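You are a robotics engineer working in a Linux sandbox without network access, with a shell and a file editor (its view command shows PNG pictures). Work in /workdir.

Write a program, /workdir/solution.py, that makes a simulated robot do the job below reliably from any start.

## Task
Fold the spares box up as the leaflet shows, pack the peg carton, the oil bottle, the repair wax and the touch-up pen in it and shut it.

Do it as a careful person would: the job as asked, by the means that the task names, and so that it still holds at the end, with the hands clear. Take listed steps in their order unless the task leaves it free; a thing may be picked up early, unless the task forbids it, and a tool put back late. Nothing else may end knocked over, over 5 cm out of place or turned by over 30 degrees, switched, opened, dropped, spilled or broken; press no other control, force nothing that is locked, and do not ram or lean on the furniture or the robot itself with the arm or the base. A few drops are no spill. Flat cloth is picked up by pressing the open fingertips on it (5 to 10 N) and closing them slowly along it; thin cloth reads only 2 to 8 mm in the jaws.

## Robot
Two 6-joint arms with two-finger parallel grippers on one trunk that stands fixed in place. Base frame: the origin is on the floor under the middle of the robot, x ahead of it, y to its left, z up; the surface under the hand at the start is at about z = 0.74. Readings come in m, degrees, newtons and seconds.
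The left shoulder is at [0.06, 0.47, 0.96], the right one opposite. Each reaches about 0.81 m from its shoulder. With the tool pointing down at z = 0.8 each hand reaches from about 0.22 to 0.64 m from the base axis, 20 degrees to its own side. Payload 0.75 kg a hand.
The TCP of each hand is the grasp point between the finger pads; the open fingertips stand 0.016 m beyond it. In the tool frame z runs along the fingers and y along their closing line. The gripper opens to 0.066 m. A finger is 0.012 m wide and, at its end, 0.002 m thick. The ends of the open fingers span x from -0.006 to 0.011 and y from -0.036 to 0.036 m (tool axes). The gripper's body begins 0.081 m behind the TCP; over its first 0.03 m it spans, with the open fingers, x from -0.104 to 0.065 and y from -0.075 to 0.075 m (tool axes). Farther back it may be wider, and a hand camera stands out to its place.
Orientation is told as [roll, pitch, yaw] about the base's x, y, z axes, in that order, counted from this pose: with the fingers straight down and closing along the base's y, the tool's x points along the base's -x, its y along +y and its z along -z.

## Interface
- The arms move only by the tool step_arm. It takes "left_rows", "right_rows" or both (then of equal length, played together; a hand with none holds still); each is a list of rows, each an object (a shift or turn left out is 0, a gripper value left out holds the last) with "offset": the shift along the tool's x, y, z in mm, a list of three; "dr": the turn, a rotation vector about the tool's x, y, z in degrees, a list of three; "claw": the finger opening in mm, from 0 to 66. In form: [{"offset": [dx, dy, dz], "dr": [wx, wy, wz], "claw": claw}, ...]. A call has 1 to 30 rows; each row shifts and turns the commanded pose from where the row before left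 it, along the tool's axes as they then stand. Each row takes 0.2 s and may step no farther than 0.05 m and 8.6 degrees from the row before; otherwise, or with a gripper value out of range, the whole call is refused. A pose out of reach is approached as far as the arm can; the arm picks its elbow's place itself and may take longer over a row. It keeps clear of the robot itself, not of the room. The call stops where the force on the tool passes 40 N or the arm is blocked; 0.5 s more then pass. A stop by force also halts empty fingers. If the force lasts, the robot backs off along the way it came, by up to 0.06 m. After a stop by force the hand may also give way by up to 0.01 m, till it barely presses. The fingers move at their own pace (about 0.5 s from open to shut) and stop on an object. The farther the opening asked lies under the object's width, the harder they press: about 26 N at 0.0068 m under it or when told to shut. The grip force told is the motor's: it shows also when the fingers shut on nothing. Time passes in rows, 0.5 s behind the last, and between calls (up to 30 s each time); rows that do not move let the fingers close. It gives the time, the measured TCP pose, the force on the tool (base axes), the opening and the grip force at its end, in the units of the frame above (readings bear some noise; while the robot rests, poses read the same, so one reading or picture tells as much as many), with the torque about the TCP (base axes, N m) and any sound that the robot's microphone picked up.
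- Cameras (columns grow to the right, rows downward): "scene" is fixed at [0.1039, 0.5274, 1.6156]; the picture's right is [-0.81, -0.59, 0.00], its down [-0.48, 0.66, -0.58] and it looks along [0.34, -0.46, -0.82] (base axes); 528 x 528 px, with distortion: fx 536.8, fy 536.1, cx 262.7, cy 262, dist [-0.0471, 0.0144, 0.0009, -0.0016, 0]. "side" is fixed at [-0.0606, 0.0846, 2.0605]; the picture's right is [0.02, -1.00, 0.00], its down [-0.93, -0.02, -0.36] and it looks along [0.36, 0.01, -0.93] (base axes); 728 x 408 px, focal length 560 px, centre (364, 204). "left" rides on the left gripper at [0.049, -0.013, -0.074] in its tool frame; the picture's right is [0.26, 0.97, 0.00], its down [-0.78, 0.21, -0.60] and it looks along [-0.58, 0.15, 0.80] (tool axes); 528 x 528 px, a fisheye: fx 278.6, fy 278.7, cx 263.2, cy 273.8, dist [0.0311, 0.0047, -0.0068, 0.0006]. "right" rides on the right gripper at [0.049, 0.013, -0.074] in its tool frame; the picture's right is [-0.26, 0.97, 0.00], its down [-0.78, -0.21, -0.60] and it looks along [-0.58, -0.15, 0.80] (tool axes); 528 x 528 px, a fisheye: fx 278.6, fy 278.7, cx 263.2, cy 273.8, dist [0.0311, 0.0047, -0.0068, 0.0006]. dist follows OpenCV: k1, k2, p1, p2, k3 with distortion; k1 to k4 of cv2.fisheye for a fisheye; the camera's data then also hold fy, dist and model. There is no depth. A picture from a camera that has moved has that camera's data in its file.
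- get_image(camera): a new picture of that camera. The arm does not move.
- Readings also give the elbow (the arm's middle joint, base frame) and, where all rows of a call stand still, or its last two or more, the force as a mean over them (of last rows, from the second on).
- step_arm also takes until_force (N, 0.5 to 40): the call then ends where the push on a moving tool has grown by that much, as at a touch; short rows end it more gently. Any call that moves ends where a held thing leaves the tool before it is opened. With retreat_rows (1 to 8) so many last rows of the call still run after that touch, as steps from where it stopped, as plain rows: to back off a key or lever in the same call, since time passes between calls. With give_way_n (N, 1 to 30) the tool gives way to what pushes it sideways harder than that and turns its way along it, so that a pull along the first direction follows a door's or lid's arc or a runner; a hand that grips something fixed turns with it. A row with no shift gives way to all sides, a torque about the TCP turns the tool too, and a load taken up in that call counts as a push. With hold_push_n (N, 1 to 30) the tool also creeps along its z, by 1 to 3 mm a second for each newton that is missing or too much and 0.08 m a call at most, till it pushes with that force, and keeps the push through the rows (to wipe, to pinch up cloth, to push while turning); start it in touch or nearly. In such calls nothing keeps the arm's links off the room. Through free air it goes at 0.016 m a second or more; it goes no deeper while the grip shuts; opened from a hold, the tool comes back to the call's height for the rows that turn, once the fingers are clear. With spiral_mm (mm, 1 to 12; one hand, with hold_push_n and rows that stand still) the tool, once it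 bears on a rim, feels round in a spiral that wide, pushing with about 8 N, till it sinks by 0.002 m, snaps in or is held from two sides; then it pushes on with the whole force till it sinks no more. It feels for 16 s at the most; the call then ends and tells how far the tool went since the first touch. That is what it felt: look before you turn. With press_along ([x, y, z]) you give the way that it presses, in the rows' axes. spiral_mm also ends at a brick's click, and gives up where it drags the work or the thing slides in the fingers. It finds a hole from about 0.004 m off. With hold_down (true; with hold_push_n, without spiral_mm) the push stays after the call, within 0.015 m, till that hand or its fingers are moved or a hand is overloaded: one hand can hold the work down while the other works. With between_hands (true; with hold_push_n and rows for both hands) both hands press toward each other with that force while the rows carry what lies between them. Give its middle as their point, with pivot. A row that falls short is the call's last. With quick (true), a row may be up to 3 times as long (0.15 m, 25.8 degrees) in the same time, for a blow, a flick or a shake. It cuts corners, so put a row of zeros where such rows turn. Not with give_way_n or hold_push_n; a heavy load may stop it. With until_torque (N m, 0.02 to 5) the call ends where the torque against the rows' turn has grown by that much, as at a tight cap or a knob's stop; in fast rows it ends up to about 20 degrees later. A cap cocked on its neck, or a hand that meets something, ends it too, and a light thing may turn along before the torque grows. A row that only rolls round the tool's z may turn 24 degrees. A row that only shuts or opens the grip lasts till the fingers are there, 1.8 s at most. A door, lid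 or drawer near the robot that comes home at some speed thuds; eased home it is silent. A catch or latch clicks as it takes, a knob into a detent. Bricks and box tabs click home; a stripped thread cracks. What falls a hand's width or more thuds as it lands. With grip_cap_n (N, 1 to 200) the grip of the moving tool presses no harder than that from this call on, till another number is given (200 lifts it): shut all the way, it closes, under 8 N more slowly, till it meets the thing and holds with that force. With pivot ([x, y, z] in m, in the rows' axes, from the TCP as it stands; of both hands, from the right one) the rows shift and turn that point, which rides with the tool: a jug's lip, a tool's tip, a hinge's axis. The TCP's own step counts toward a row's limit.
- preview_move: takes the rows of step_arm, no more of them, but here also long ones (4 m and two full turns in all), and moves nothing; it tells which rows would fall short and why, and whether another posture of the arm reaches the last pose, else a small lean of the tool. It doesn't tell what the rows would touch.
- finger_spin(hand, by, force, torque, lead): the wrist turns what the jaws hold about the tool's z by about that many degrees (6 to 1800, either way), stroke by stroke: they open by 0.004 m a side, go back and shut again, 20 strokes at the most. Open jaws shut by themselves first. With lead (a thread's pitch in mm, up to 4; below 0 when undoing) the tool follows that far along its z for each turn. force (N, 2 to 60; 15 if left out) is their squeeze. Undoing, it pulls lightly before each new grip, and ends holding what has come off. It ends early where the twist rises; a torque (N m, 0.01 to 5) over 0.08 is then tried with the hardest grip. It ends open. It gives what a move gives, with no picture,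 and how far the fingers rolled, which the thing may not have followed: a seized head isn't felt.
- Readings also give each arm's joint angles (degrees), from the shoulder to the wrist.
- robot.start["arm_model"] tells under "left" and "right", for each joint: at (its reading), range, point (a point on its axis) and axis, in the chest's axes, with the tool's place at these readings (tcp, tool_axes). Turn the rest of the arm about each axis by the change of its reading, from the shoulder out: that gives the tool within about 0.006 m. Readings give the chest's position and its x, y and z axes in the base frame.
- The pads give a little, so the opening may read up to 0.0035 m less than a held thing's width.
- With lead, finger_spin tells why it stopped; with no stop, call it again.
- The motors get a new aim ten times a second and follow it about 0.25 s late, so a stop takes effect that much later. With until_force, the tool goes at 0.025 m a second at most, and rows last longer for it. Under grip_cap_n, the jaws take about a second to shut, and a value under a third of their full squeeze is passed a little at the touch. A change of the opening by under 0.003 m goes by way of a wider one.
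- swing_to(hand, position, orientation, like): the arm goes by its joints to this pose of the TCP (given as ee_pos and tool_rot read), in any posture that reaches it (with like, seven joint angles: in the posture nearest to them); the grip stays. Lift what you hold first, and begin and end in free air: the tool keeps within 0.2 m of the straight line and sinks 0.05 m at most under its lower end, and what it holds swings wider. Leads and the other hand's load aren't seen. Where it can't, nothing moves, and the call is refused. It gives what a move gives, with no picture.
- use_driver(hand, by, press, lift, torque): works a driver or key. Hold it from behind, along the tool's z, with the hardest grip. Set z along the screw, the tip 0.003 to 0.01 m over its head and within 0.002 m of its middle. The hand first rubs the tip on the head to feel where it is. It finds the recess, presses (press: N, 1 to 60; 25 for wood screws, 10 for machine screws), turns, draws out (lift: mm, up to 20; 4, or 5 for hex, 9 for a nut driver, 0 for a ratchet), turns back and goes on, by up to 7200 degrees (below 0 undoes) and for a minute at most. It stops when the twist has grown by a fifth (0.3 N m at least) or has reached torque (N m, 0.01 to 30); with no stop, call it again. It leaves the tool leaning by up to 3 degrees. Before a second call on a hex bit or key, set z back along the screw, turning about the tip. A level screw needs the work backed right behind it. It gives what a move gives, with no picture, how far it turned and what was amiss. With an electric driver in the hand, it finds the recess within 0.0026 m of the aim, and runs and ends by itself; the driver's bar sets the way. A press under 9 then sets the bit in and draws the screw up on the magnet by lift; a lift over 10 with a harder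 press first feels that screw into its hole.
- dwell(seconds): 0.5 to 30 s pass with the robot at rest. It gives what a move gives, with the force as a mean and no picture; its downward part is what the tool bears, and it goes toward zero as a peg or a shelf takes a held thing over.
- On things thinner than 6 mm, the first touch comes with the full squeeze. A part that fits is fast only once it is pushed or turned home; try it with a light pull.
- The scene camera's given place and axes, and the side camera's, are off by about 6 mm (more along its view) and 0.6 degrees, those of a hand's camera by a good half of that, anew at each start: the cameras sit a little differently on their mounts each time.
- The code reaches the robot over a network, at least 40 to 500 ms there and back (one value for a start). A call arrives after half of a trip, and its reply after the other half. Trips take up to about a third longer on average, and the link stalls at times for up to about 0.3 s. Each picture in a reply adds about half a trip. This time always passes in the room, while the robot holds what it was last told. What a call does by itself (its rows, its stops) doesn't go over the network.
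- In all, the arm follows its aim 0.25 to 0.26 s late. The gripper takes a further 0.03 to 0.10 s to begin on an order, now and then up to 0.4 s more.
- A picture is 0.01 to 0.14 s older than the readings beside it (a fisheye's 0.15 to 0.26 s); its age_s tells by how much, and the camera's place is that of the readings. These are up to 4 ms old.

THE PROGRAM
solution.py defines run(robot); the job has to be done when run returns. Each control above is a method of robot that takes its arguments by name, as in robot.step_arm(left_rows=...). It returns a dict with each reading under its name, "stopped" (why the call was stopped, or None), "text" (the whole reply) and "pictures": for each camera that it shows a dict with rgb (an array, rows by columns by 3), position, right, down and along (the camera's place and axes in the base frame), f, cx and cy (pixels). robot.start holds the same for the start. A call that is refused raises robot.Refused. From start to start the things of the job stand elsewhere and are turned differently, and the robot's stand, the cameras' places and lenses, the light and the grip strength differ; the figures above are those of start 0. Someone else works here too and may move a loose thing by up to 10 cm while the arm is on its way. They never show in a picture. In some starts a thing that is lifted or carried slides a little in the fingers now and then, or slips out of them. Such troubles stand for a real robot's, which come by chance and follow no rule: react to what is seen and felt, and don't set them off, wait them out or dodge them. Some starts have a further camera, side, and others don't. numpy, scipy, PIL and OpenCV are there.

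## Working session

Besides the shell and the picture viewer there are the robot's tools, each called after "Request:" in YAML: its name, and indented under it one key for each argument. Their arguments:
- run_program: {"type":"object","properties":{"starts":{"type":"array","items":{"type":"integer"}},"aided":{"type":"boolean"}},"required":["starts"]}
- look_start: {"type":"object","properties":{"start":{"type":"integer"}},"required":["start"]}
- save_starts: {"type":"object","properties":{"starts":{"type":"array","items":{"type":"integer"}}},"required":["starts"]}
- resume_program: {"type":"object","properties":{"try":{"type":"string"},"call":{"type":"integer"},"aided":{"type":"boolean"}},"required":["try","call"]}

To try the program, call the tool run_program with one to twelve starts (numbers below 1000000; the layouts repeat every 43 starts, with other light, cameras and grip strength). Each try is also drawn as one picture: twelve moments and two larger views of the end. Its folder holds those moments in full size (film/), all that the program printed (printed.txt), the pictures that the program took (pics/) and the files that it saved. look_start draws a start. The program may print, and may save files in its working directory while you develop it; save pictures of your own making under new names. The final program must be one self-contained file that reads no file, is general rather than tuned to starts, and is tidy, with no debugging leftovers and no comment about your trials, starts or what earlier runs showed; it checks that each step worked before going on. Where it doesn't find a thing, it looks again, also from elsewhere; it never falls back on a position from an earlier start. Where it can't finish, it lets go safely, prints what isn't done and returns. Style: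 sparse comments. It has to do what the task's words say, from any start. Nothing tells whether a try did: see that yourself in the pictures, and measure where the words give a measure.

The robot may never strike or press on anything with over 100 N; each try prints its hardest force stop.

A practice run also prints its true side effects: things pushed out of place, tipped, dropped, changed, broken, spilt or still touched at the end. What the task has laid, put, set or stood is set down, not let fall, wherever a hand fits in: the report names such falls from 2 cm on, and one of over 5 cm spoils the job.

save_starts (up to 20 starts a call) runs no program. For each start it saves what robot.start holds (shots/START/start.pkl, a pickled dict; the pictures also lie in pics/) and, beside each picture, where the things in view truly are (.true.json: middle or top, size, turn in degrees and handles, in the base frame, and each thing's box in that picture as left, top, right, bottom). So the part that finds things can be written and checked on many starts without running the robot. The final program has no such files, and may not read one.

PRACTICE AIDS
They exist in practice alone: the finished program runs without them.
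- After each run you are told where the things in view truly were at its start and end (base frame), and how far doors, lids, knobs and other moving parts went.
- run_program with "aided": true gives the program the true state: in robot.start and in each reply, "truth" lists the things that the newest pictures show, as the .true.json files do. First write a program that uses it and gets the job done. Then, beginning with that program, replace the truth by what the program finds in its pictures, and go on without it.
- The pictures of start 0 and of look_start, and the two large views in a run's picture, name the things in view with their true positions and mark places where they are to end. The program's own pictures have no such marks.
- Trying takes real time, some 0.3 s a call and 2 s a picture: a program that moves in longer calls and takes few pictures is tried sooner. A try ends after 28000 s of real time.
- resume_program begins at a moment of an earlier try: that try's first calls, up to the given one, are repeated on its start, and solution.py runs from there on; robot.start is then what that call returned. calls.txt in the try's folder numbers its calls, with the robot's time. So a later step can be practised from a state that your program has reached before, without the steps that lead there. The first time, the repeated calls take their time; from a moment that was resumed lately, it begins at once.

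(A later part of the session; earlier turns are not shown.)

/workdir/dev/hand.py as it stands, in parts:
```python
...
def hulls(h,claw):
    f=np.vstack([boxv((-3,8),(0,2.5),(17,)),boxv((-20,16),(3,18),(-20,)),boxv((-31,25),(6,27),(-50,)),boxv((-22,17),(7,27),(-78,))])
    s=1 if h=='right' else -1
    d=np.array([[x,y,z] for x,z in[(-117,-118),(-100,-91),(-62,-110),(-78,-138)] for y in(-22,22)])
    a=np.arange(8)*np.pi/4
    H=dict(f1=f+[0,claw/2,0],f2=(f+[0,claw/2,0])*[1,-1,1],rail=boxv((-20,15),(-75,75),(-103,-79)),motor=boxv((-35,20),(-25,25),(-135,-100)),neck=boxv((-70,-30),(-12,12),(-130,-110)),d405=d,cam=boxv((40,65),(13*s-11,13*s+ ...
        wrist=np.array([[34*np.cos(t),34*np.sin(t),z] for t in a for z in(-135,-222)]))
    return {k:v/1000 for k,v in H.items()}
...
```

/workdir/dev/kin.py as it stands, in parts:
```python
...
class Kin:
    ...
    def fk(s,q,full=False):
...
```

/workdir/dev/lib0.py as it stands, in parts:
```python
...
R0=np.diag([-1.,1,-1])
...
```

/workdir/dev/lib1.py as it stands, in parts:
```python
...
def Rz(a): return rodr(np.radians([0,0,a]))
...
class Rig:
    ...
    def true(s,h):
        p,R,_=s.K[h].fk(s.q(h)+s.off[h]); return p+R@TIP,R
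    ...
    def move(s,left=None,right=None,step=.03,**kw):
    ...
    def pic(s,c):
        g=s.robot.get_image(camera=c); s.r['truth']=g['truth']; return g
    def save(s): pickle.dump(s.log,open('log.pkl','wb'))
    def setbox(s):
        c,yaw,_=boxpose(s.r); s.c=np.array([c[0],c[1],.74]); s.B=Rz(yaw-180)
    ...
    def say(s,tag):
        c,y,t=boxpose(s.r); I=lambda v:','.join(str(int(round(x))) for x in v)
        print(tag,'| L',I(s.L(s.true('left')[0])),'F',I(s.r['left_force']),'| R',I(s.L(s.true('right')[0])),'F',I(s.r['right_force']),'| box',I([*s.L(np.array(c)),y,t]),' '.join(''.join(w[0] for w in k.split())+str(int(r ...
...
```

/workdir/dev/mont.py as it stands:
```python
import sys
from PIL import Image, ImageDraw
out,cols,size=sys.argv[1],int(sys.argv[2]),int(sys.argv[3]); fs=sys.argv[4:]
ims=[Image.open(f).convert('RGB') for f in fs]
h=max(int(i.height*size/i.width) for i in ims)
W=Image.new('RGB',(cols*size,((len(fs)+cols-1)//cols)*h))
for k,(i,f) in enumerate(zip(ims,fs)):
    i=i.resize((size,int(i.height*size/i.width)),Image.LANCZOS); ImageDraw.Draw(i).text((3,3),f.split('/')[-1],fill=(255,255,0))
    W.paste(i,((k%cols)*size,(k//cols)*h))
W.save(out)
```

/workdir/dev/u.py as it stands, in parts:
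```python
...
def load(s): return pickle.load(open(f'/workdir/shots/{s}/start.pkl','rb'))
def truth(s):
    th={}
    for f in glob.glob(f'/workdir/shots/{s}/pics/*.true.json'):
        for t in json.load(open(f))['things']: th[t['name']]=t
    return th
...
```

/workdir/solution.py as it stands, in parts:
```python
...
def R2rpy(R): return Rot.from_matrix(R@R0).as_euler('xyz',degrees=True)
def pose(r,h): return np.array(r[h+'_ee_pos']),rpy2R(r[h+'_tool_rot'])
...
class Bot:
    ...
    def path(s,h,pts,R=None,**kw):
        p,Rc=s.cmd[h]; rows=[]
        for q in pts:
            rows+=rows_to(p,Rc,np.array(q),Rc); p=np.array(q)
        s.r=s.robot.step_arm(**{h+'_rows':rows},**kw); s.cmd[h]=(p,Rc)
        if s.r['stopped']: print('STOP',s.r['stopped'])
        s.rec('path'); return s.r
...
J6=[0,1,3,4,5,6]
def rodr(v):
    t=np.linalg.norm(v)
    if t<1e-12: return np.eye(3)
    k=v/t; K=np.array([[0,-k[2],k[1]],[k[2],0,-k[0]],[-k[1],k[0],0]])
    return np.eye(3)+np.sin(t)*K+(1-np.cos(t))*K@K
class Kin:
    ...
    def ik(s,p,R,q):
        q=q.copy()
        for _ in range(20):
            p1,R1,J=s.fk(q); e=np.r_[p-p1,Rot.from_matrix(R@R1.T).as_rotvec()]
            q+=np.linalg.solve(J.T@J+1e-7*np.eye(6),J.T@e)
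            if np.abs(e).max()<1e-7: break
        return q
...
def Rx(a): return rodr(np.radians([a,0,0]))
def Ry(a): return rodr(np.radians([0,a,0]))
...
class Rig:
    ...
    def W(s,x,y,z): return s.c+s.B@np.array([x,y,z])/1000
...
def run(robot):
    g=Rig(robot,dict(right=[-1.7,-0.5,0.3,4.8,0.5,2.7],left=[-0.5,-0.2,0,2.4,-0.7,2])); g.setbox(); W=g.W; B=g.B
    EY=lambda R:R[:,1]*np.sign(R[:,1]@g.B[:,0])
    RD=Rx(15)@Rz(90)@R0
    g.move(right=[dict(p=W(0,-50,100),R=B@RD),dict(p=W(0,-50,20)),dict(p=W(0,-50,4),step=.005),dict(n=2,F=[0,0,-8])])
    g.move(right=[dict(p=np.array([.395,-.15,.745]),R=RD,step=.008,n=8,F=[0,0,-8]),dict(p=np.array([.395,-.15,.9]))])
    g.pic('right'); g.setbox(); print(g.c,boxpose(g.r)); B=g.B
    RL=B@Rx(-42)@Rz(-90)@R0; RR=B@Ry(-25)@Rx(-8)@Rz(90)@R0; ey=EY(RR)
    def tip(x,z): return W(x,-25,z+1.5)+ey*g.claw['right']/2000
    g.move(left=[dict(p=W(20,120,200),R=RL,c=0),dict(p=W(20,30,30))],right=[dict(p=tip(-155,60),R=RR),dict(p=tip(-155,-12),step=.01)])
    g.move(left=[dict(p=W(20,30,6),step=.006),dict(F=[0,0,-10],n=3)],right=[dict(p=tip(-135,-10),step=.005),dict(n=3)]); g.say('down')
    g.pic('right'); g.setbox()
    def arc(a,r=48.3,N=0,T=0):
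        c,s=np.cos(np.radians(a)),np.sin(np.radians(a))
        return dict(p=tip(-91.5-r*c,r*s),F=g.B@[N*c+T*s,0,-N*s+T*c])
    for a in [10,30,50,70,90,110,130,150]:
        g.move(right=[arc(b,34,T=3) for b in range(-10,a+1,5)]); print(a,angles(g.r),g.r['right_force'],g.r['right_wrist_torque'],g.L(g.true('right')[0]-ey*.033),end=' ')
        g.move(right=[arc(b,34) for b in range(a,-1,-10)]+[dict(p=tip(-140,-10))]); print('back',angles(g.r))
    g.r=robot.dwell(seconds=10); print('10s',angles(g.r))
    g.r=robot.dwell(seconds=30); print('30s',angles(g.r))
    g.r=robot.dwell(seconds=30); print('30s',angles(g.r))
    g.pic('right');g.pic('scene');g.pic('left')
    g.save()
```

Request:
run_program:
  starts: [9]
  aided: true

```text
start 9: the program ran to its end; ended at 148 s after 29 calls; force stops 0; side effects: none; picture: runs/017_start9/film.png
truly, at the start (base frame, m): spares box middle [0.433, -0.134, 0.741], turned -162.0 degrees; peg carton middle [0.593, 0.231, 0.753], turned -137.0 degrees; spares box inside top [0.434, -0.136, 0.743], turned -162.0 degrees; oil bottle middle [0.59, 0.153, 0.753], turned 8.0 degrees; repair wax middle [0.497, 0.138, 0.751], turned 89.0 degrees; touch-up pen middle [0.554, 0.05, 0.748], turned 93.0 degrees; screw-in leg middle [0.36, 0.275, 0.789], turned -90.0 degrees; screw-in leg middle [0.45, 0.275, 0.789], turned -90.0 degrees; screw-in leg middle [0.36, 0.362, 0.789], turned -90.0 degrees; screw-in leg middle [0.45, 0.362, 0.789], turned -90.0 degrees; spares box right front ear middle [0.292, -0.072, 0.741], turned to -0.0 degrees (shut 90.0, open 0.0); spares box right side middle [0.324, -0.17, 0.741], turned to 0.0 degrees (shut 90.0, open 0.0); spares box front wall middle [0.402, -0.038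, 0.741], turned to -0.0 degrees (shut 90.0, open 0.0); orange locking pin middle [0.54, 0.315, 0.759], turned -90.0 degrees; spares box wall top middle [0.394, -0.012, 0.741], turned to -0.0 degrees (shut 90.0, open 0.0); spares box inner wall middle [0.385, 0.013, 0.741], turned to 0.0 degrees (shut 90.0, open 0.0)
truly, at the end (base frame, m): spares box middle [0.399, -0.113, 0.742], turned -164.0 degrees; peg carton middle [0.593, 0.231, 0.753], turned -137.0 degrees; spares box inside top [0.399, -0.114, 0.743], turned -164.0 degrees; oil bottle middle [0.59, 0.153, 0.753], turned 8.0 degrees; repair wax middle [0.497, 0.138, 0.751], turned 89.0 degrees; touch-up pen middle [0.554, 0.05, 0.748], turned 93.0 degrees; spares box right side middle [0.288, -0.145, 0.742], turned to 0.1 degrees (shut 90.0, open 0.0); spares box right back ear middle [0.316, -0.241, 0.742], turned to 0.1 degrees (shut 90.0, open 0.0); spares box right front ear middle [0.26, -0.046, 0.742], turned to -0.0 degrees (shut 90.0, open 0.0); spares box back wall middle [0.427, -0.209, 0.742], turned to 0.0 degrees (shut 90.0, open 0.0); spares box right lid wing middle [0.353, -0.333, 0.742], turned to 0.0 degrees (shut 90.0, open 0.0); spares box front wall middle [0.371, -0.016, 0.742], turned to -0.0 degrees (shut 90.0, open 0.0); spares box inner wall middle [0.356, 0.036, 0.742], turned to -0.0 degrees (shut 90.0, open 0.0); spares box wall top middle [0.363, 0.011, 0.742], turned to -0.0 degrees (shut 90.0, open 0.0); spares box lid middle [0.453, -0.301, 0.742], turned to -0.0 degrees (shut 90.0, open 0.0); screw-in leg middle [0.36, 0.275, 0.789], turned -90.0 degrees
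truly, parts that move: spares box right front ear turns from 90 (shut) to 0 (open) degrees: -0 at the start, -0 to -0 on the way, -0 at the end; spares box right side turns from 90 (shut) to 0 (open) degrees: 0 at the start, 0 to 0.1 on the way, 0.1 at the end; spares box front wall turns from 90 (shut) to 0 (open) degrees: -0 at the start, -0 to -0 on the way, -0 at the end; spares box wall top turns from 90 (shut) to 0 (open) degrees: -0 at the start, -0 to -0 on the way, -0 at the end; spares box inner wall turns from 90 (shut) to 0 (open) degrees: 0 at the start, 0 to 0 on the way, -0 at the end; spares box back wall turns from 90 (shut) to 0 (open) degrees: 0.1 at the start, 0 to 0.1 on the way, 0 at the end; spares box right back ear turns from 90 (shut) to 0 (open) degrees: 0.1 at the start, 0.1 to 0.1 on the way, 0.1 at the end; spares box left back ear turns from 90 (shut) to 0 (open) degrees: 0.1 at the start, 0.1 to 0.2 on the way, 0.2 at the end
[ 0.399 -0.113  0.74 ] ([0.399, -0.113, 0.742], -164.0, 0)
  !! right hand out of reach, approached as far as the arm can row 9 (row 9: the arm would meet the robot's body; short by 0.005 m and 0.0 degrees)
down | L 20,205,172 F 0,0,1 | R -105,-25,54 F -2,-3,1 | box 0,0,2,-164,0 
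10 {} [-0.1, -1.0, -1.6] [0.02, 0.0, 0.07] [-121.   -24.5   60.8] back {}
30 {} [0.2, 0.9, -1.5] [0.09, -0.03, 0.08] [-115.   -25.1   74.6] back {}
50 {} [-0.2, 0.3, -2.5] [0.08, -0.01, 0.03] [-108.1  -26.9   82.8] back {}
70 {} [-1.5, -1.1, -0.5] [0.04, 0.01, 0.02] [-95.8 -27.7  92.1] back {}
90 {} [-1.3, -2.2, -0.7] [0.07, -0.01, 0.02] [-86.8 -31.7  86.7] back {}
110 {} [-0.7, -2.2, 1.5] [-0.04, -0.03, -0.01] [-76.1 -32.7  82.4] back {}
130 {} [-2.0, -2.1, 1.9] [-0.07, -0.03, -0.03] [-67.1 -31.5  76.6] back {}
150 {} [-2.4, -2.6, 1.9] [-0.02, 0.0, -0.06] [-60.9 -31.1  65.5] back {}
10s {}
30s {}
30s {}
```

```bash
cd /workdir; cat > dev/dry.py <<'E'
import sys,pickle,importlib.util,numpy as np
sys.path.insert(0,'/workdir/dev')
from u import *; from kin import *; from lib0 import *; from hand import hulls
class Dry:
    class Refused(Exception): pass
    def __init__(s,n,box=None):
        s.start=load(n); s.start['truth']=list(truth(n).values()); s.r=dict(s.start); s.n=0; s.box=box
        s.K={h:Kin(s.start,h) for h in('left','right')}; s.c={h:pose(s.start,h) for h in s.K}; s.q={h:np.radians(np.array(s.start[h+'_joint angles'])[J6]) for h in s.K}
    def step_arm(s,left_rows=None,right_rows=None,**kw):
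        s.n+=1
        for h,rows in(('left',left_rows),('right',right_rows)):
            bad=set()
            for i,w in enumerate(rows or []):
                p,R=s.c[h]; p=p+R@np.array(w.get('offset',[0,0,0]))/1000; R=R@rodr(np.radians(w.get('dr',[0,0,0]))); s.c[h]=p,R
                assert np.linalg.norm(w.get('offset',0))<=50 and np.linalg.norm(w.get('dr',0))<=8.6
                if 'claw' in w: s.r[h+'_grip_width']=w['claw']/1000
                q=s.K[h].ik(p,R,s.q[h]); d=np.degrees(q)
                if abs(q-s.q[h]).max()>.45: bad.add('jump')
                if d[1]>70 or d[2]<5 or abs(d[3])>175 or abs(d[5])>175 or d[4]>126: bad.add('limit')
                s.q[h]=q; V=np.vstack(list(hulls(h,s.r[h+'_grip_width']*1000).values()))@R.T+p
                if ((V[:,0]<.18)&(V[:,2]<.84)).any(): bad.add('platform')
                s.r[h+'_ee_pos']=p.tolist(); s.r[h+'_tool_rot']=R2rpy(R).tolist(); s.r[h+'_joint angles']=np.insert(d,2,0).tolist()
            if bad: print('DRY call',s.n,h,bad,d.round(),file=sys.stderr)
        return dict(s.r)
    def dwell(s,seconds): return dict(s.r)
    def get_image(s,camera):
        if s.box:
            for t in s.r['truth']:
                if t['name']=='spares box': t['centre']=[*s.box[:2],.741]; t['yaw']=s.box[2]
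        return dict(s.r)
if __name__=='__main__':
    sp=importlib.util.spec_from_file_location('sol','/workdir/solution.py'); m=importlib.util.module_from_spec(sp); sp.loader.exec_module(m)
    import os,io,contextlib; os.chdir('/tmp')
    with contextlib.redirect_stdout(io.StringIO()): m.run(Dry(int(sys.argv[1]),list(map(float,sys.argv[2:]))))
    print('dry done')
E
sed -i 's/\.395,-\.15/.415,-.18/g; s/Ry(-25)@Rx(-8)/Ry(-14)@Rx(5)/; s/tip(-155,/tip(-148,/g' solution.py; python3 dev/dry.py 9 .405 -.135 -164
```

```text
dry done
```

Request:
run_program:
  starts: [9]
  aided: true

```text
start 9: the program ran to its end; ended at 150 s after 29 calls; force stops 0; side effects: spares is still touched; spares right side is still touched; picture: runs/018_start9/film.png
truly, at the start (base frame, m): spares box middle [0.433, -0.134, 0.741], turned -162.0 degrees; peg carton middle [0.593, 0.231, 0.753], turned -137.0 degrees; spares box inside top [0.434, -0.136, 0.743], turned -162.0 degrees; oil bottle middle [0.59, 0.153, 0.753], turned 8.0 degrees; repair wax middle [0.497, 0.138, 0.751], turned 89.0 degrees; touch-up pen middle [0.554, 0.05, 0.748], turned 93.0 degrees; screw-in leg middle [0.36, 0.275, 0.789], turned -90.0 degrees; screw-in leg middle [0.45, 0.275, 0.789], turned -90.0 degrees; screw-in leg middle [0.36, 0.362, 0.789], turned -90.0 degrees; screw-in leg middle [0.45, 0.362, 0.789], turned -90.0 degrees; spares box right front ear middle [0.292, -0.072, 0.741], turned to -0.0 degrees (shut 90.0, open 0.0); spares box right side middle [0.324, -0.17, 0.741], turned to 0.0 degrees (shut 90.0, open 0.0); spares box front wall middle [0.402, -0.038, 0.741], turned to -0.0 degrees (shut 90.0, open 0.0); orange locking pin middle [0.54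, 0.315, 0.759], turned -90.0 degrees; spares box wall top middle [0.394, -0.012, 0.741], turned to -0.0 degrees (shut 90.0, open 0.0); spares box inner wall middle [0.385, 0.013, 0.741], turned to 0.0 degrees (shut 90.0, open 0.0)
truly, at the end (base frame, m): spares box middle [0.413, -0.134, 0.741], turned -164.0 degrees; peg carton middle [0.593, 0.231, 0.753], turned -137.0 degrees; spares box inside top [0.413, -0.136, 0.743], turned -164.0 degrees; oil bottle middle [0.59, 0.153, 0.753], turned 8.0 degrees; repair wax middle [0.497, 0.138, 0.751], turned 89.0 degrees; touch-up pen middle [0.554, 0.05, 0.748], turned 93.0 degrees; spares box right side middle [0.301, -0.165, 0.741], turned to -0.1 degrees (shut 90.0, open 0.0); spares box front wall middle [0.385, -0.037, 0.741], turned to 0.0 degrees (shut 90.0, open 0.0); spares box right back ear middle [0.328, -0.262, 0.742], turned to 1.1 degrees (shut 90.0, open 0.0); spares box wall top middle [0.378, -0.011, 0.742], turned to -0.0 degrees (shut 90.0, open 0.0); spares box left side middle [0.524, -0.103, 0.742], turned to 0.1 degrees (shut 90.0, open 0.0); spares box left front ear middle [0.496, -0.004, 0.742], turned to 0.0 degrees (shut 90.0, open 0.0); spares box inner wall middle [0.371, 0.015, 0.742], turned to -0.0 degrees (shut 90.0, open 0.0); spares box back wall middle [0.44, -0.231, 0.741], turned to 0.0 degrees (shut 90.0, open 0.0); spares box right front ear middle [0.274, -0.066, 0.741], turned to 0.1 degrees (shut 90.0, open 0.0); spares box left back ear middle [0.551, -0.199, 0.742], turned to 0.1 degrees (shut 90.0, open 0.0)
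truly, parts that move: spares box right front ear turns from 90 (shut) to 0 (open) degrees: -0 at the start, -0 to 0.1 on the way, 0.1 at the end; spares box right side turns from 90 (shut) to 0 (open) degrees: 0 at the start, -0.2 to 0.1 on the way, -0.1 at the end; spares box front wall turns from 90 (shut) to 0 (open) degrees: -0 at the start, -0 to -0 on the way, 0 at the end; spares box wall top turns from 90 (shut) to 0 (open) degrees: -0 at the start, -0 to -0 on the way, -0 at the end; spares box inner wall turns from 90 (shut) to 0 (open) degrees: 0 at the start, 0 to 0 on the way, -0 at the end; spares box back wall turns from 90 (shut) to 0 (open) degrees: 0.1 at the start, 0 to 0.1 on the way, 0 at the end; spares box right back ear turns from 90 (shut) to 0 (open) degrees: 0.1 at the start, 0.1 to 1.1 on the way, 1.1 at the end; spares box left back ear turns from 90 (shut) to 0 (open) degrees: 0 at the start, 0 to 0.1 on the way, 0.1 at the end
[ 0.412 -0.131  0.74 ] ([0.412, -0.131, 0.741], -164.0, 0)
down | L 22,28,7 F -4,6,17 | R -114,-23,-4 F -12,-8,7 | box -1,-3,1,-164,0 
10 {} [-13.7, -0.5, -15.1] [0.2, 0.02, -0.24] [-144.9  -18.6   -4.9] back {}
30 {} [0.7, -0.5, -2.0] [0.06, -0.02, 0.04] [-115.5  -23.    25.3] back {'right back ear': 0.7}
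50 {'right back ear': 0.9} [-0.2, 0.1, -2.5] [0.09, -0.02, -0.03] [-107.2  -25.3   33.5] back {'right back ear': 0.9}
70 {'right back ear': 0.9} [-1.7, -1.2, 0.5] [-0.01, -0.06, 0.03] [-95.9 -25.7  41.5] back {'right back ear': 1.0}
90 {'right back ear': 1.0} [-2.9, -1.4, 1.0] [0.04, -0.04, 0.04] [-86.4 -27.4  37.4] back {'right back ear': 1.0}
110 {'right back ear': 1.0} [-2.8, -1.8, 0.5] [0.02, -0.07, 0.04] [-75.2 -27.   33.5] back {'right back ear': 1.0}
130 {'right back ear': 1.0} [-2.6, -2.7, 1.2] [-0.04, 0.03, 0.0] [-67.7 -27.4  27.2] back {'right back ear': 1.0}
150 {'right back ear': 1.0} [-1.4, -1.1, 0.4] [-0.06, 0.04, -0.01] [-60.9 -25.2  15.6] back {'right back ear': 1.0}
10s {'right back ear': 1.0}
30s {'right back ear': 1.1}
30s {'right back ear': 1.1}
```

```bash
cd /workdir; ls runs/018_start9/pics/*.png; python3 dev/mont.py v/a.png 2 700 runs/018_start9/pics/006_right.png runs/018_start9/pics/028_scene.png 2>&1 | tail -1
```

```text
runs/018_start9/pics/000_left.png
runs/018_start9/pics/000_right.png
runs/018_start9/pics/000_scene.png
runs/018_start9/pics/000_side.png
runs/018_start9/pics/004_right.png
runs/018_start9/pics/008_right.png
runs/018_start9/pics/040_right.png
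runs/018_start9/pics/041_scene.png
runs/018_start9/pics/042_left.png
FileNotFoundError: [Errno 2] No such file or directory: 'runs/018_start9/pics/006_right.png'
```

```bash
cd /workdir; python3 dev/mont.py v/a.png 2 640 runs/018_start9/pics/008_right.png runs/018_start9/pics/042_left.png
```

```text
(no output)
```

View /workdir/v/a.png

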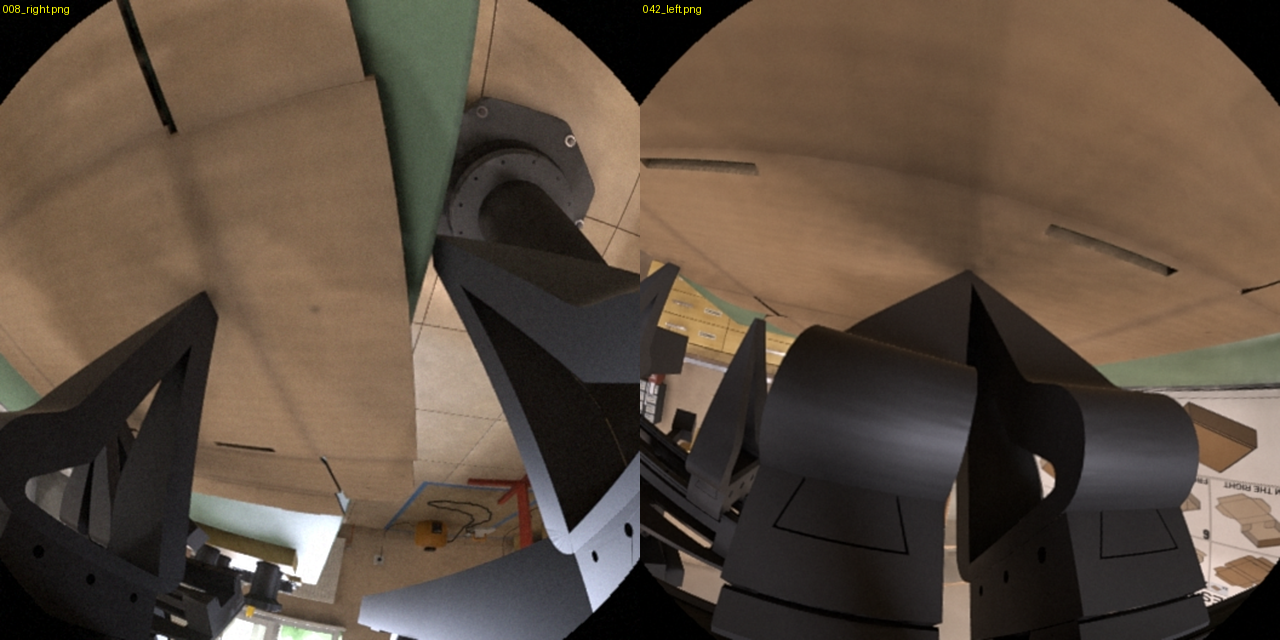

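```bash
cd /workdir; python3 - <<'E'
s=open('solution.py').read()
s=s.replace(".415,-.18",".400,-.18").replace("W(x,-25,z+1.5)","W(x,15,z+1.5)").replace("W(20,120,200)","W(45,120,200)").replace("W(20,30,","W(45,55,").replace("tip(-135,-10)","tip(-138,-10)").replace("arc(b,34,T=3)","arc(b,38,N=2,T=3)").replace("Rx(-42)","Rx(-50)").replace("[10,30,50,70,90,110,130,150]","[30,50,70,90,110,130,150]").replace("Ry(-14)@Rx(5)","Ry(-14)@Rx(10)")
open('solution.py','w').write(s)
E
python3 dev/dry.py 9 .402 -.133 -164
```

```text
dry done
```

Request:
run_program:
  starts: [9]
  aided: true

```text
start 9: the program ran to its end; ended at 147 s after 27 calls; force stops 0; side effects: spares is still touched; picture: runs/019_start9/film.png
truly, at the start (base frame, m): spares box middle [0.433, -0.134, 0.741], turned -162.0 degrees; peg carton middle [0.593, 0.231, 0.753], turned -137.0 degrees; spares box inside top [0.434, -0.136, 0.743], turned -162.0 degrees; oil bottle middle [0.59, 0.153, 0.753], turned 8.0 degrees; repair wax middle [0.497, 0.138, 0.751], turned 89.0 degrees; touch-up pen middle [0.554, 0.05, 0.748], turned 93.0 degrees; screw-in leg middle [0.36, 0.275, 0.789], turned -90.0 degrees; screw-in leg middle [0.45, 0.275, 0.789], turned -90.0 degrees; screw-in leg middle [0.36, 0.362, 0.789], turned -90.0 degrees; screw-in leg middle [0.45, 0.362, 0.789], turned -90.0 degrees; spares box right front ear middle [0.292, -0.072, 0.741], turned to -0.0 degrees (shut 90.0, open 0.0); spares box right side middle [0.324, -0.17, 0.741], turned to 0.0 degrees (shut 90.0, open 0.0); spares box front wall middle [0.402, -0.038, 0.741], turned to -0.0 degrees (shut 90.0, open 0.0); orange locking pin middle [0.54, 0.315, 0.759], turned -90.0 degrees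; spares box wall top middle [0.394, -0.012, 0.741], turned to -0.0 degrees (shut 90.0, open 0.0); spares box inner wall middle [0.385, 0.013, 0.741], turned to 0.0 degrees (shut 90.0, open 0.0)
truly, at the end (base frame, m): spares box middle [0.413, -0.132, 0.741], turned -162.0 degrees; peg carton middle [0.593, 0.231, 0.753], turned -137.0 degrees; spares box inside top [0.413, -0.134, 0.743], turned -162.0 degrees; oil bottle middle [0.59, 0.153, 0.753], turned 8.0 degrees; repair wax middle [0.497, 0.138, 0.751], turned 89.0 degrees; touch-up pen middle [0.554, 0.05, 0.748], turned 93.0 degrees; spares box right side middle [0.318, -0.163, 0.764], turned to 70.9 degrees (shut 90.0, open 0.0); spares box front wall middle [0.382, -0.036, 0.742], turned to 0.1 degrees (shut 90.0, open 0.0); spares box wall top middle [0.373, -0.01, 0.742], turned to -0.0 degrees (shut 90.0, open 0.0); spares box left front ear middle [0.491, 0.001, 0.742], turned to 0.0 degrees (shut 90.0, open 0.0); spares box right front ear middle [0.286, -0.065, 0.764], turned to -0.5 degrees (shut 90.0, open 0.0); spares box inner wall middle [0.365, 0.015, 0.742], turned to -0.0 degrees (shut 90.0, open 0.0); spares box left side middle [0.523, -0.097, 0.742], turned to 1.2 degrees (shut 90.0, open 0.0); spares box right back ear middle [0.349, -0.258, 0.764], turned to -0.4 degrees (shut 90.0, open 0.0); spares box back wall middle [0.444, -0.228, 0.741], turned to 0.0 degrees (shut 90.0, open 0.0); spares box left back ear middle [0.553, -0.192, 0.742], turned to 0.0 degrees (shut 90.0, open 0.0)
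truly, parts that move: spares box right front ear turns from 90 (shut) to 0 (open) degrees: -0 at the start, -4.5 to -0 on the way, -0.5 at the end; spares box right side turns from 90 (shut) to 0 (open) degrees: 0 at the start, 0 to 137.6 on the way, 70.9 at the end; spares box front wall turns from 90 (shut) to 0 (open) degrees: -0 at the start, -0 to 0.2 on the way, 0.1 at the end; spares box wall top turns from 90 (shut) to 0 (open) degrees: -0 at the start, -0 to -0 on the way, -0 at the end; spares box inner wall turns from 90 (shut) to 0 (open) degrees: 0 at the start, 0 to 0 on the way, -0 at the end; spares box back wall turns from 90 (shut) to 0 (open) degrees: 0.1 at the start, 0 to 0.6 on the way, 0 at the end; spares box right back ear turns from 90 (shut) to 0 (open) degrees: 0.1 at the start, -4.4 to 0.1 on the way, -0.4 at the end; spares box left back ear turns from 90 (shut) to 0 (open) degrees: 0 at the start, 0 to 0.1 on the way, 0 at the end
[ 0.405 -0.132  0.74 ] ([0.405, -0.132, 0.741], -164.0, 0)
down | L 48,52,8 F -1,1,16 | R -105,16,0 F -2,-2,1 | box 0,0,1,-164,0 
30 {'right side': 37.1} [-4.3, -1.4, -5.2] [0.07, -0.06, 0.01] [-123.7   14.4   21.6] back {'right side': 10.5}
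50 {'right side': 46.3, 'left side': 2.0, 'back wall': 0.6} [-2.2, -1.2, -7.2] [0.06, -0.08, 0.03] [-114.3   11.9   31.1] back {'right side': 20.9, 'left side': 1.4}
70 {'right side': 64.9, 'left side': 1.4} [-4.7, -4.0, -0.3] [-0.05, 0.0, 0.05] [-104.6   11.3   38.9] back {'right side': 30.8, 'left side': 1.4}
90 {'right side': 77.9, 'left side': 1.4} [-7.1, -4.0, 2.7] [-0.01, 0.1, 0.06] [-93.8  14.1  39.2] back {'right side': 37.9, 'left side': 1.4}
110 {'right side': 96.0, 'left side': 1.3} [-5.1, -3.6, 3.3] [-0.02, 0.09, -0.02] [-81.6  13.4  35.3] back {'right side': 47.8, 'left side': 1.3}
130 {'right side': 114.2, 'left side': 1.3} [-5.4, -4.4, 5.1] [-0.13, 0.17, 0.0] [-72.8  13.7  29.5] back {'right side': 58.4, 'left side': 1.3}
150 {'right side': 137.6, 'right front ear': -4.5, 'left side': 1.3, 'right back ear': -4.4} [-6.3, -6.4, 13.7] [-0.34, 0.39, 0.08] [-63.1  14.   21.9] back {'right side': 70.9, 'left side': 1.3}
10s {'right side': 70.9, 'left side': 1.3}
30s {'right side': 70.9, 'left side': 1.3}
30s {'right side': 70.9, 'left side': 1.2}
```

```bash
cd /workdir
cat dev/lib0.py dev/kin.py dev/lib1.py > solution.py; cat >> solution.py <<'E'
def run(robot):
    g=Rig(robot,dict(right=[0,.2,-.4,1,.1,2],left=[-2.3,-.1,-.1,5,1.5,-.3])); g.setbox(); W=g.W; B=g.B
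    EY=lambda R:R[:,1]*np.sign(R[:,1]@B[:,0])
    RL=B@Ry(-10)@Rx(-42)@Rz(-90)@R0; RR=lambda a:B@Ry(a)@Rx(28)@Rz(90)@R0
    def tip(x,z,a=7): return dict(p=W(x,-35,z+1.5)-EY(RR(a))*g.claw['right']/2000,R=RR(a))
    g.move(left=[dict(p=W(-108,120,200),R=RL,c=0),dict(p=W(-108,30,30))],right=[dict(p=W(100,-80,200),R=RR(7),c=40)])
    g.move(right=[tip(145,20)])
    g.pic('right')
    g.move(left=[dict(p=W(-108,30,6),step=.006),dict(F=[0,0,-12],n=3)],right=[dict(tip(145,-1),step=.005),dict(n=3)]); g.say('down')
    def arc(a,r=231.3,N=0,T=0,al=7):
        c,s=np.cos(np.radians(a)),np.sin(np.radians(a))
        return dict(tip(-91.5+r*c,r*s,al),F=g.B@[-N*c-T*s,0,-N*s+T*c])
    N=7
    g.move(left=[dict(F=g.B@[N*.3,0,-12],n=5)],right=[dict(tip(140,-1),F=g.B@[-N,0,0],n=5),dict(F=g.B@[-N,0,0],n=3)]); g.say(f'bite {N}'); g.setbox()
    for a in [2,5,10,15,20,25,30]:
        g.move(right=[dict(arc(a,N=5,T=1),n=3)]); g.say(f' a{a}')
    g.pic('right')
    for al in [15,25]:
        g.move(right=[dict(arc(30,N=5,T=1,al=al),n=3)]); g.say(f' al{al}')
    g.pic('right')
    g.move(right=[arc(a,N=4,al=max(a*.8,7)) for a in range(28,1,-3)]); g.say('low')
    g.pic('right')
    g.save()
E
python3 dev/dry.py 16
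```

```text
dry done
```

Request:
run_program:
  starts: [16]
  aided: true

```text
start 16: the program ran to its end; ended at 30 s after 18 calls; force stops 0; side effects: spares right side is still touched; picture: runs/020_start16/film.png
truly, at the start (base frame, m): spares box middle [0.39, -0.015, 0.741], turned 166.0 degrees; peg carton middle [0.272, 0.236, 0.753], turned 25.0 degrees; spares box inside top [0.39, -0.017, 0.743], turned 166.0 degrees; oil bottle middle [0.418, 0.223, 0.753], turned -143.0 degrees; repair wax middle [0.542, 0.26, 0.751], turned 44.0 degrees; touch-up pen middle [0.552, 0.176, 0.748], turned 179.0 degrees; screw-in leg middle [0.35, 0.325, 0.789], turned -90.0 degrees; screw-in leg middle [0.35, 0.412, 0.789], turned -90.0 degrees; screw-in leg middle [0.26, 0.325, 0.789], turned -90.0 degrees; screw-in leg middle [0.26, 0.412, 0.789], turned -90.0 degrees; orange locking pin middle [0.44, 0.365, 0.759], turned -90.0 degrees; orange locking pin middle [0.44, 0.415, 0.759], turned -90.0 degrees; orange locking pin middle [0.49, 0.365, 0.759], turned -90.0 degrees; orange locking pin middle [0.49, 0.415, 0.759], turned -90.0 degrees; spares box right back ear middle [0.254, -0.084, 0.741], turned to 0.0 degrees (shut 90.0, open 0.0); spares box right side middle [0.278, 0.013, 0.741], turned to 0.0 degrees (shut 90.0, open 0.0)
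truly, at the end (base frame, m): spares box middle [0.389, -0.02, 0.744], turned 165.0 degrees; peg carton middle [0.272, 0.236, 0.753], turned 25.0 degrees; spares box inside top [0.389, -0.022, 0.746], turned 165.0 degrees; oil bottle middle [0.418, 0.223, 0.753], turned -143.0 degrees; repair wax middle [0.542, 0.26, 0.751], turned 44.0 degrees; touch-up pen middle [0.552, 0.176, 0.748], turned 179.0 degrees; spares box left side middle [0.5, -0.051, 0.748], turned to 0.6 degrees (shut 90.0, open 0.0); spares box right side middle [0.278, 0.011, 0.741], turned to 1.8 degrees (shut 90.0, open 0.0); spares box right front ear middle [0.305, 0.11, 0.742], turned to 0.4 degrees (shut 90.0, open 0.0); spares box left back ear middle [0.474, -0.147, 0.748], turned to -0.0 degrees (shut 90.0, open 0.0); spares box front wall middle [0.416, 0.077, 0.744], turned to 0.3 degrees (shut 90.0, open 0.0); spares box left front ear middle [0.528, 0.048, 0.748], turned to -0.1 degrees (shut 90.0, open 0.0); spares box back wall middle [0.362, -0.117, 0.744], turned to 0.1 degrees (shut 90.0, open 0.0); spares box wall top middle [0.423, 0.104, 0.745], turned to -0.0 degrees (shut 90.0, open 0.0); spares box right back ear middle [0.251, -0.086, 0.742], turned to 0.1 degrees (shut 90.0, open 0.0); spares box inner wall middle [0.43, 0.13, 0.745], turned to -0.0 degrees (shut 90.0, open 0.0)
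truly, parts that move: spares box right back ear turns from 90 (shut) to 0 (open) degrees: 0 at the start, 0 to 0.1 on the way, 0.1 at the end; spares box right side turns from 90 (shut) to 0 (open) degrees: 0 at the start, 0 to 28.4 on the way, 1.8 at the end; spares box right front ear turns from 90 (shut) to 0 (open) degrees: -0 at the start, -0 to 0.4 on the way, 0.4 at the end; spares box front wall turns from 90 (shut) to 0 (open) degrees: -0 at the start, -0 to 3.3 on the way, 0.3 at the end; spares box wall top turns from 90 (shut) to 0 (open) degrees: -0 at the start, -0 to -0 on the way, -0 at the end; spares box inner wall turns from 90 (shut) to 0 (open) degrees: 0 at the start, 0 to 0 on the way, -0 at the end; spares box back wall turns from 90 (shut) to 0 (open) degrees: -0 at the start, -0 to 8 on the way, 0.1 at the end; spares box left back ear turns from 90 (shut) to 0 (open) degrees: 0 at the start, 0 to 0 on the way, -0 at the end
down | L -105,30,6 F -2,3,20 | R 125,-32,5 F -5,-4,5 | box 2,-2,2,166,0 
bite 7 | L -105,30,6 F -7,9,22 | R 119,-32,5 F 11,-1,-2 | box 2,-2,2,166,0 
 a2 | L -106,31,6 F -6,7,22 | R 116,-33,11 F 11,0,-2 | box -2,-2,4,165,1 rs1
 a5 | L -107,31,6 F -5,6,22 | R 116,-34,22 F 10,0,-2 | box -2,-2,8,165,4 bw1 ls1 rs4
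 a10 | L -107,31,6 F -6,6,22 | R 114,-34,42 F 10,1,-1 | box -2,-3,15,165,9 bw3 fw1 ls2 rs9
 a15 | L -107,31,6 F -6,6,22 | R 110,-34,62 F 10,0,-1 | box -4,-2,23,165,13 bw4 fw2 ls4 rs13
 a20 | L -107,31,6 F -6,5,22 | R 104,-34,81 F 10,2,-1 | box -6,-2,30,165,18 bw5 fw2 ls4 rs18
 a25 | L -107,31,6 F -5,6,22 | R 96,-34,100 F 10,1,-1 | box -9,-2,38,165,23 bw6 fw3 ls5 rs23
 a30 | L -107,31,6 F -6,6,21 | R 87,-34,119 F 9,1,0 | box -13,-2,45,165,28 bw8 fw3 ls5 rs28
 al15 | L -107,31,6 F -7,5,22 | R 88,-34,121 F 2,-3,3 | box -12,-3,44,165,28 bw8 fw3 ls6 rs28
 al25 | L -107,31,6 F -6,6,22 | R 90,-34,124 F 3,-3,2 | box -13,-3,45,165,28 bw8 fw3 ls6 rs28
low | L -106,31,6 F -4,3,19 | R 99,-22,18 F 0,0,1 | box -1,-3,4,165,2 ls1 rs2
```

```bash
cd /tmp; for g in osmesa egl; do MUJOCO_GL=$g timeout 60 python3 -c "
import mujoco,time
m=mujoco.MjModel.from_xml_string('<mujoco><worldbody><light pos=\"0 0 1\"/><geom size=\".1\"/></worldbody></mujoco>');d=mujoco.MjData(m);mujoco.mj_forward(m,d)
r=mujoco.Renderer(m,240,320);r.update_scene(d);t=time.time();print('$g',r.render().mean(),time.time()-t)" 2>&1 | tail -1; done
```

```text
AttributeError: 'NoneType' object has no attribute 'glGetError'
AttributeError: 'NoneType' object has no attribute 'eglQueryString'
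```

```bash
cd /workdir; python3 dev/mont.py v/a.png 3 528 $(ls runs/020_start16/pics/*right.png | tail -3)
```

```text
(no output)
```

View /workdir/v/a.png

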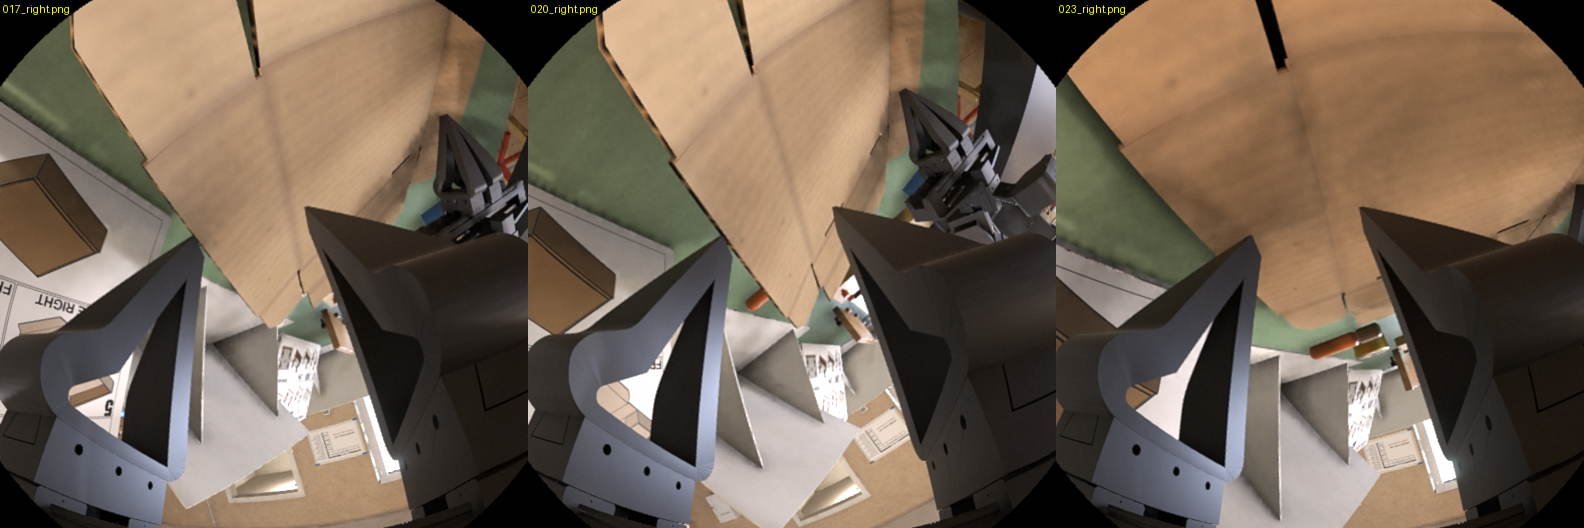

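```bash
cd /workdir
cd dev; python3 - <<'E'
from u import *; from kin import *
names=set()
for s in range(20):
    t=truth(s); names|=set(t); L=[x for f in glob.glob(f'/workdir/shots/{s}/pics/*.true.json') for x in json.load(open(f))['things'] if x['name']=='screw-in leg']
    o=np.min([x['centre'] for x in L],0); b=t['spares box']
    it=[t[n]['centre'] for n in('peg carton','oil bottle','repair wax','touch-up pen') if n in t]
    print(s,'edge %.3f legy %.3f'%(o[0]-.075,o[1]),'box',b['centre'][:2],int(b['yaw']%360-180),'rel',(np.array(b['centre'])-o+[.075,0,0])[:2].round(3),'items',' '.join('%d,%d'%(c[0]*100,c[1]*100) for c in it))
print(names)
st=load(9)
for h in('left','right'):
    K=Kin(st,h); p,R,J,P,A=K.fk(np.zeros(6),True); print(p.round(4),R.round(3).tolist(),P.round(4).tolist(),A.round(3).tolist())
E
```

```text
0 edge 0.185 legy 0.375 box [0.433, 0.044] -14 rel [ 0.248 -0.331] items 33,28 42,28 24,29 54,29
1 edge 0.185 legy 0.225 box [0.346, -0.169] 13 rel [ 0.161 -0.394] items 40,11 49,17 28,8 49,0
2 edge 0.185 legy 0.175 box [0.384, -0.178] -23 rel [ 0.199 -0.353] items 34,8 43,9 24,7 53,1
3 edge 0.185 legy 0.325 box [0.357, -0.166] 20 rel [ 0.172 -0.491] items 41,12 43,21 25,14 56,19
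4 edge 0.235 legy 0.225 box [0.444, -0.164] -14 rel [ 0.209 -0.389] items 34,12 48,9 29,3 58,19
5 edge 0.185 legy 0.375 box [0.312, -0.01] -14 rel [ 0.127 -0.385] items 37,28 54,20 24,28 53,32
6 edge 0.235 legy 0.375 box [0.372, -0.041] -30 rel [ 0.137 -0.416] items 46,19 47,31 37,27 57,22
7 edge 0.185 legy 0.275 box [0.333, -0.144] 14 rel [ 0.148 -0.419] items 47,11 37,15 28,12 55,11
8 edge 0.235 legy 0.325 box [0.438, -0.075] -26 rel [ 0.203 -0.4  ] items 30,9 48,21 35,21 57,21
9 edge 0.285 legy 0.275 box [0.433, -0.134] 18 rel [ 0.148 -0.409] items 59,23 59,15 49,13 55,5
10 edge 0.185 legy 0.225 box [0.355, -0.189] -20 rel [ 0.17  -0.414] items 36,9 53,8 23,12 44,17
11 edge 0.235 legy 0.325 box [0.4, -0.062] 19 rel [ 0.165 -0.387] items 60,25 50,19 38,18 58,7
12 edge 0.235 legy 0.225 box [0.37, -0.139] 19 rel [ 0.135 -0.364] items 44,8 56,19 31,14 58,4
13 edge 0.185 legy 0.275 box [0.34, -0.113] -22 rel [ 0.155 -0.388] items 34,16 40,17 27,12 53,15
14 edge 0.185 legy 0.275 box [0.306, -0.128] 6 rel [ 0.121 -0.403] items 26,9 36,17 27,17 48,10
15 edge 0.185 legy 0.225 box [0.383, -0.146] -10 rel [ 0.198 -0.371] items 35,12 47,9 26,6 50,16
16 edge 0.185 legy 0.325 box [0.39, -0.015] -14 rel [ 0.205 -0.34 ] items 27,23 41,22 54,26 55,17
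17 edge 0.185 legy 0.275 box [0.345, -0.148] 28 rel [ 0.16  -0.423] items 35,18 42,18 26,12 50,9
18 edge 0.185 legy 0.225 box [0.313, -0.157] -14 rel [ 0.128 -0.382] items 36,11 44,19 27,13 50,8
19 edge 0.185 legy 0.225 box [0.446, -0.139] -1 rel [ 0.261 -0.364] items 24,1 37,12 52,17 51,9
{'spares box right lid wing', 'oil bottle', 'spares box back wall', 'spares box inside', 'spares box right back ear', 'spares box', 'peg carton', 'spares box right side', 'spares box left side', 'orange locking pin', 'spares box front wall', 'spares box wall top', 'spares box left front ear', 'screw-in leg', 'touch-up pen', 'spares box right front ear', 'wine rack leaflet', 'spares box left back ear', 'spares box inner wall', 'repair wax'}
[0.1195 0.47   1.7598] [[1.0, 0.001, -0.001], [-0.001, 1.0, -0.0], [0.001, 0.0, 1.0]] [[0.06, 0.47, 0.912], [0.06, 0.47, 0.96], [0.1195, 0.4701, 1.2601], [0.1195, 0.47, 1.4601], [0.1196, 0.47, 1.5601], [0.1196, 0.47, 1.6648]] [[0.0, 0.0, -1.0], [-0.0, 1.0, 0.0], [-0.0, 1.0, -0.0], [0.0, -0.0, -1.0], [-0.0, 1.0, 0.0], [0.0, 0.0, -1.0]]
[ 0.1196 -0.47    1.7597] [[1.0, -0.001, -0.001], [0.001, 1.0, 0.0], [0.001, -0.0, 1.0]] [[0.06, -0.47, 0.912], [0.06, -0.47, 0.96], [0.1196, -0.47, 1.26], [0.1196, -0.4699, 1.46], [0.1196, -0.47, 1.56], [0.1197, -0.47, 1.6647]] [[0.0, 0.0, 1.0], [0.0, 1.0, 0.0], [0.0, 1.0, 0.0], [-0.0, -0.0, 1.0], [0.0, 1.0, -0.0], [0.0, -0.0, 1.0]]
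```

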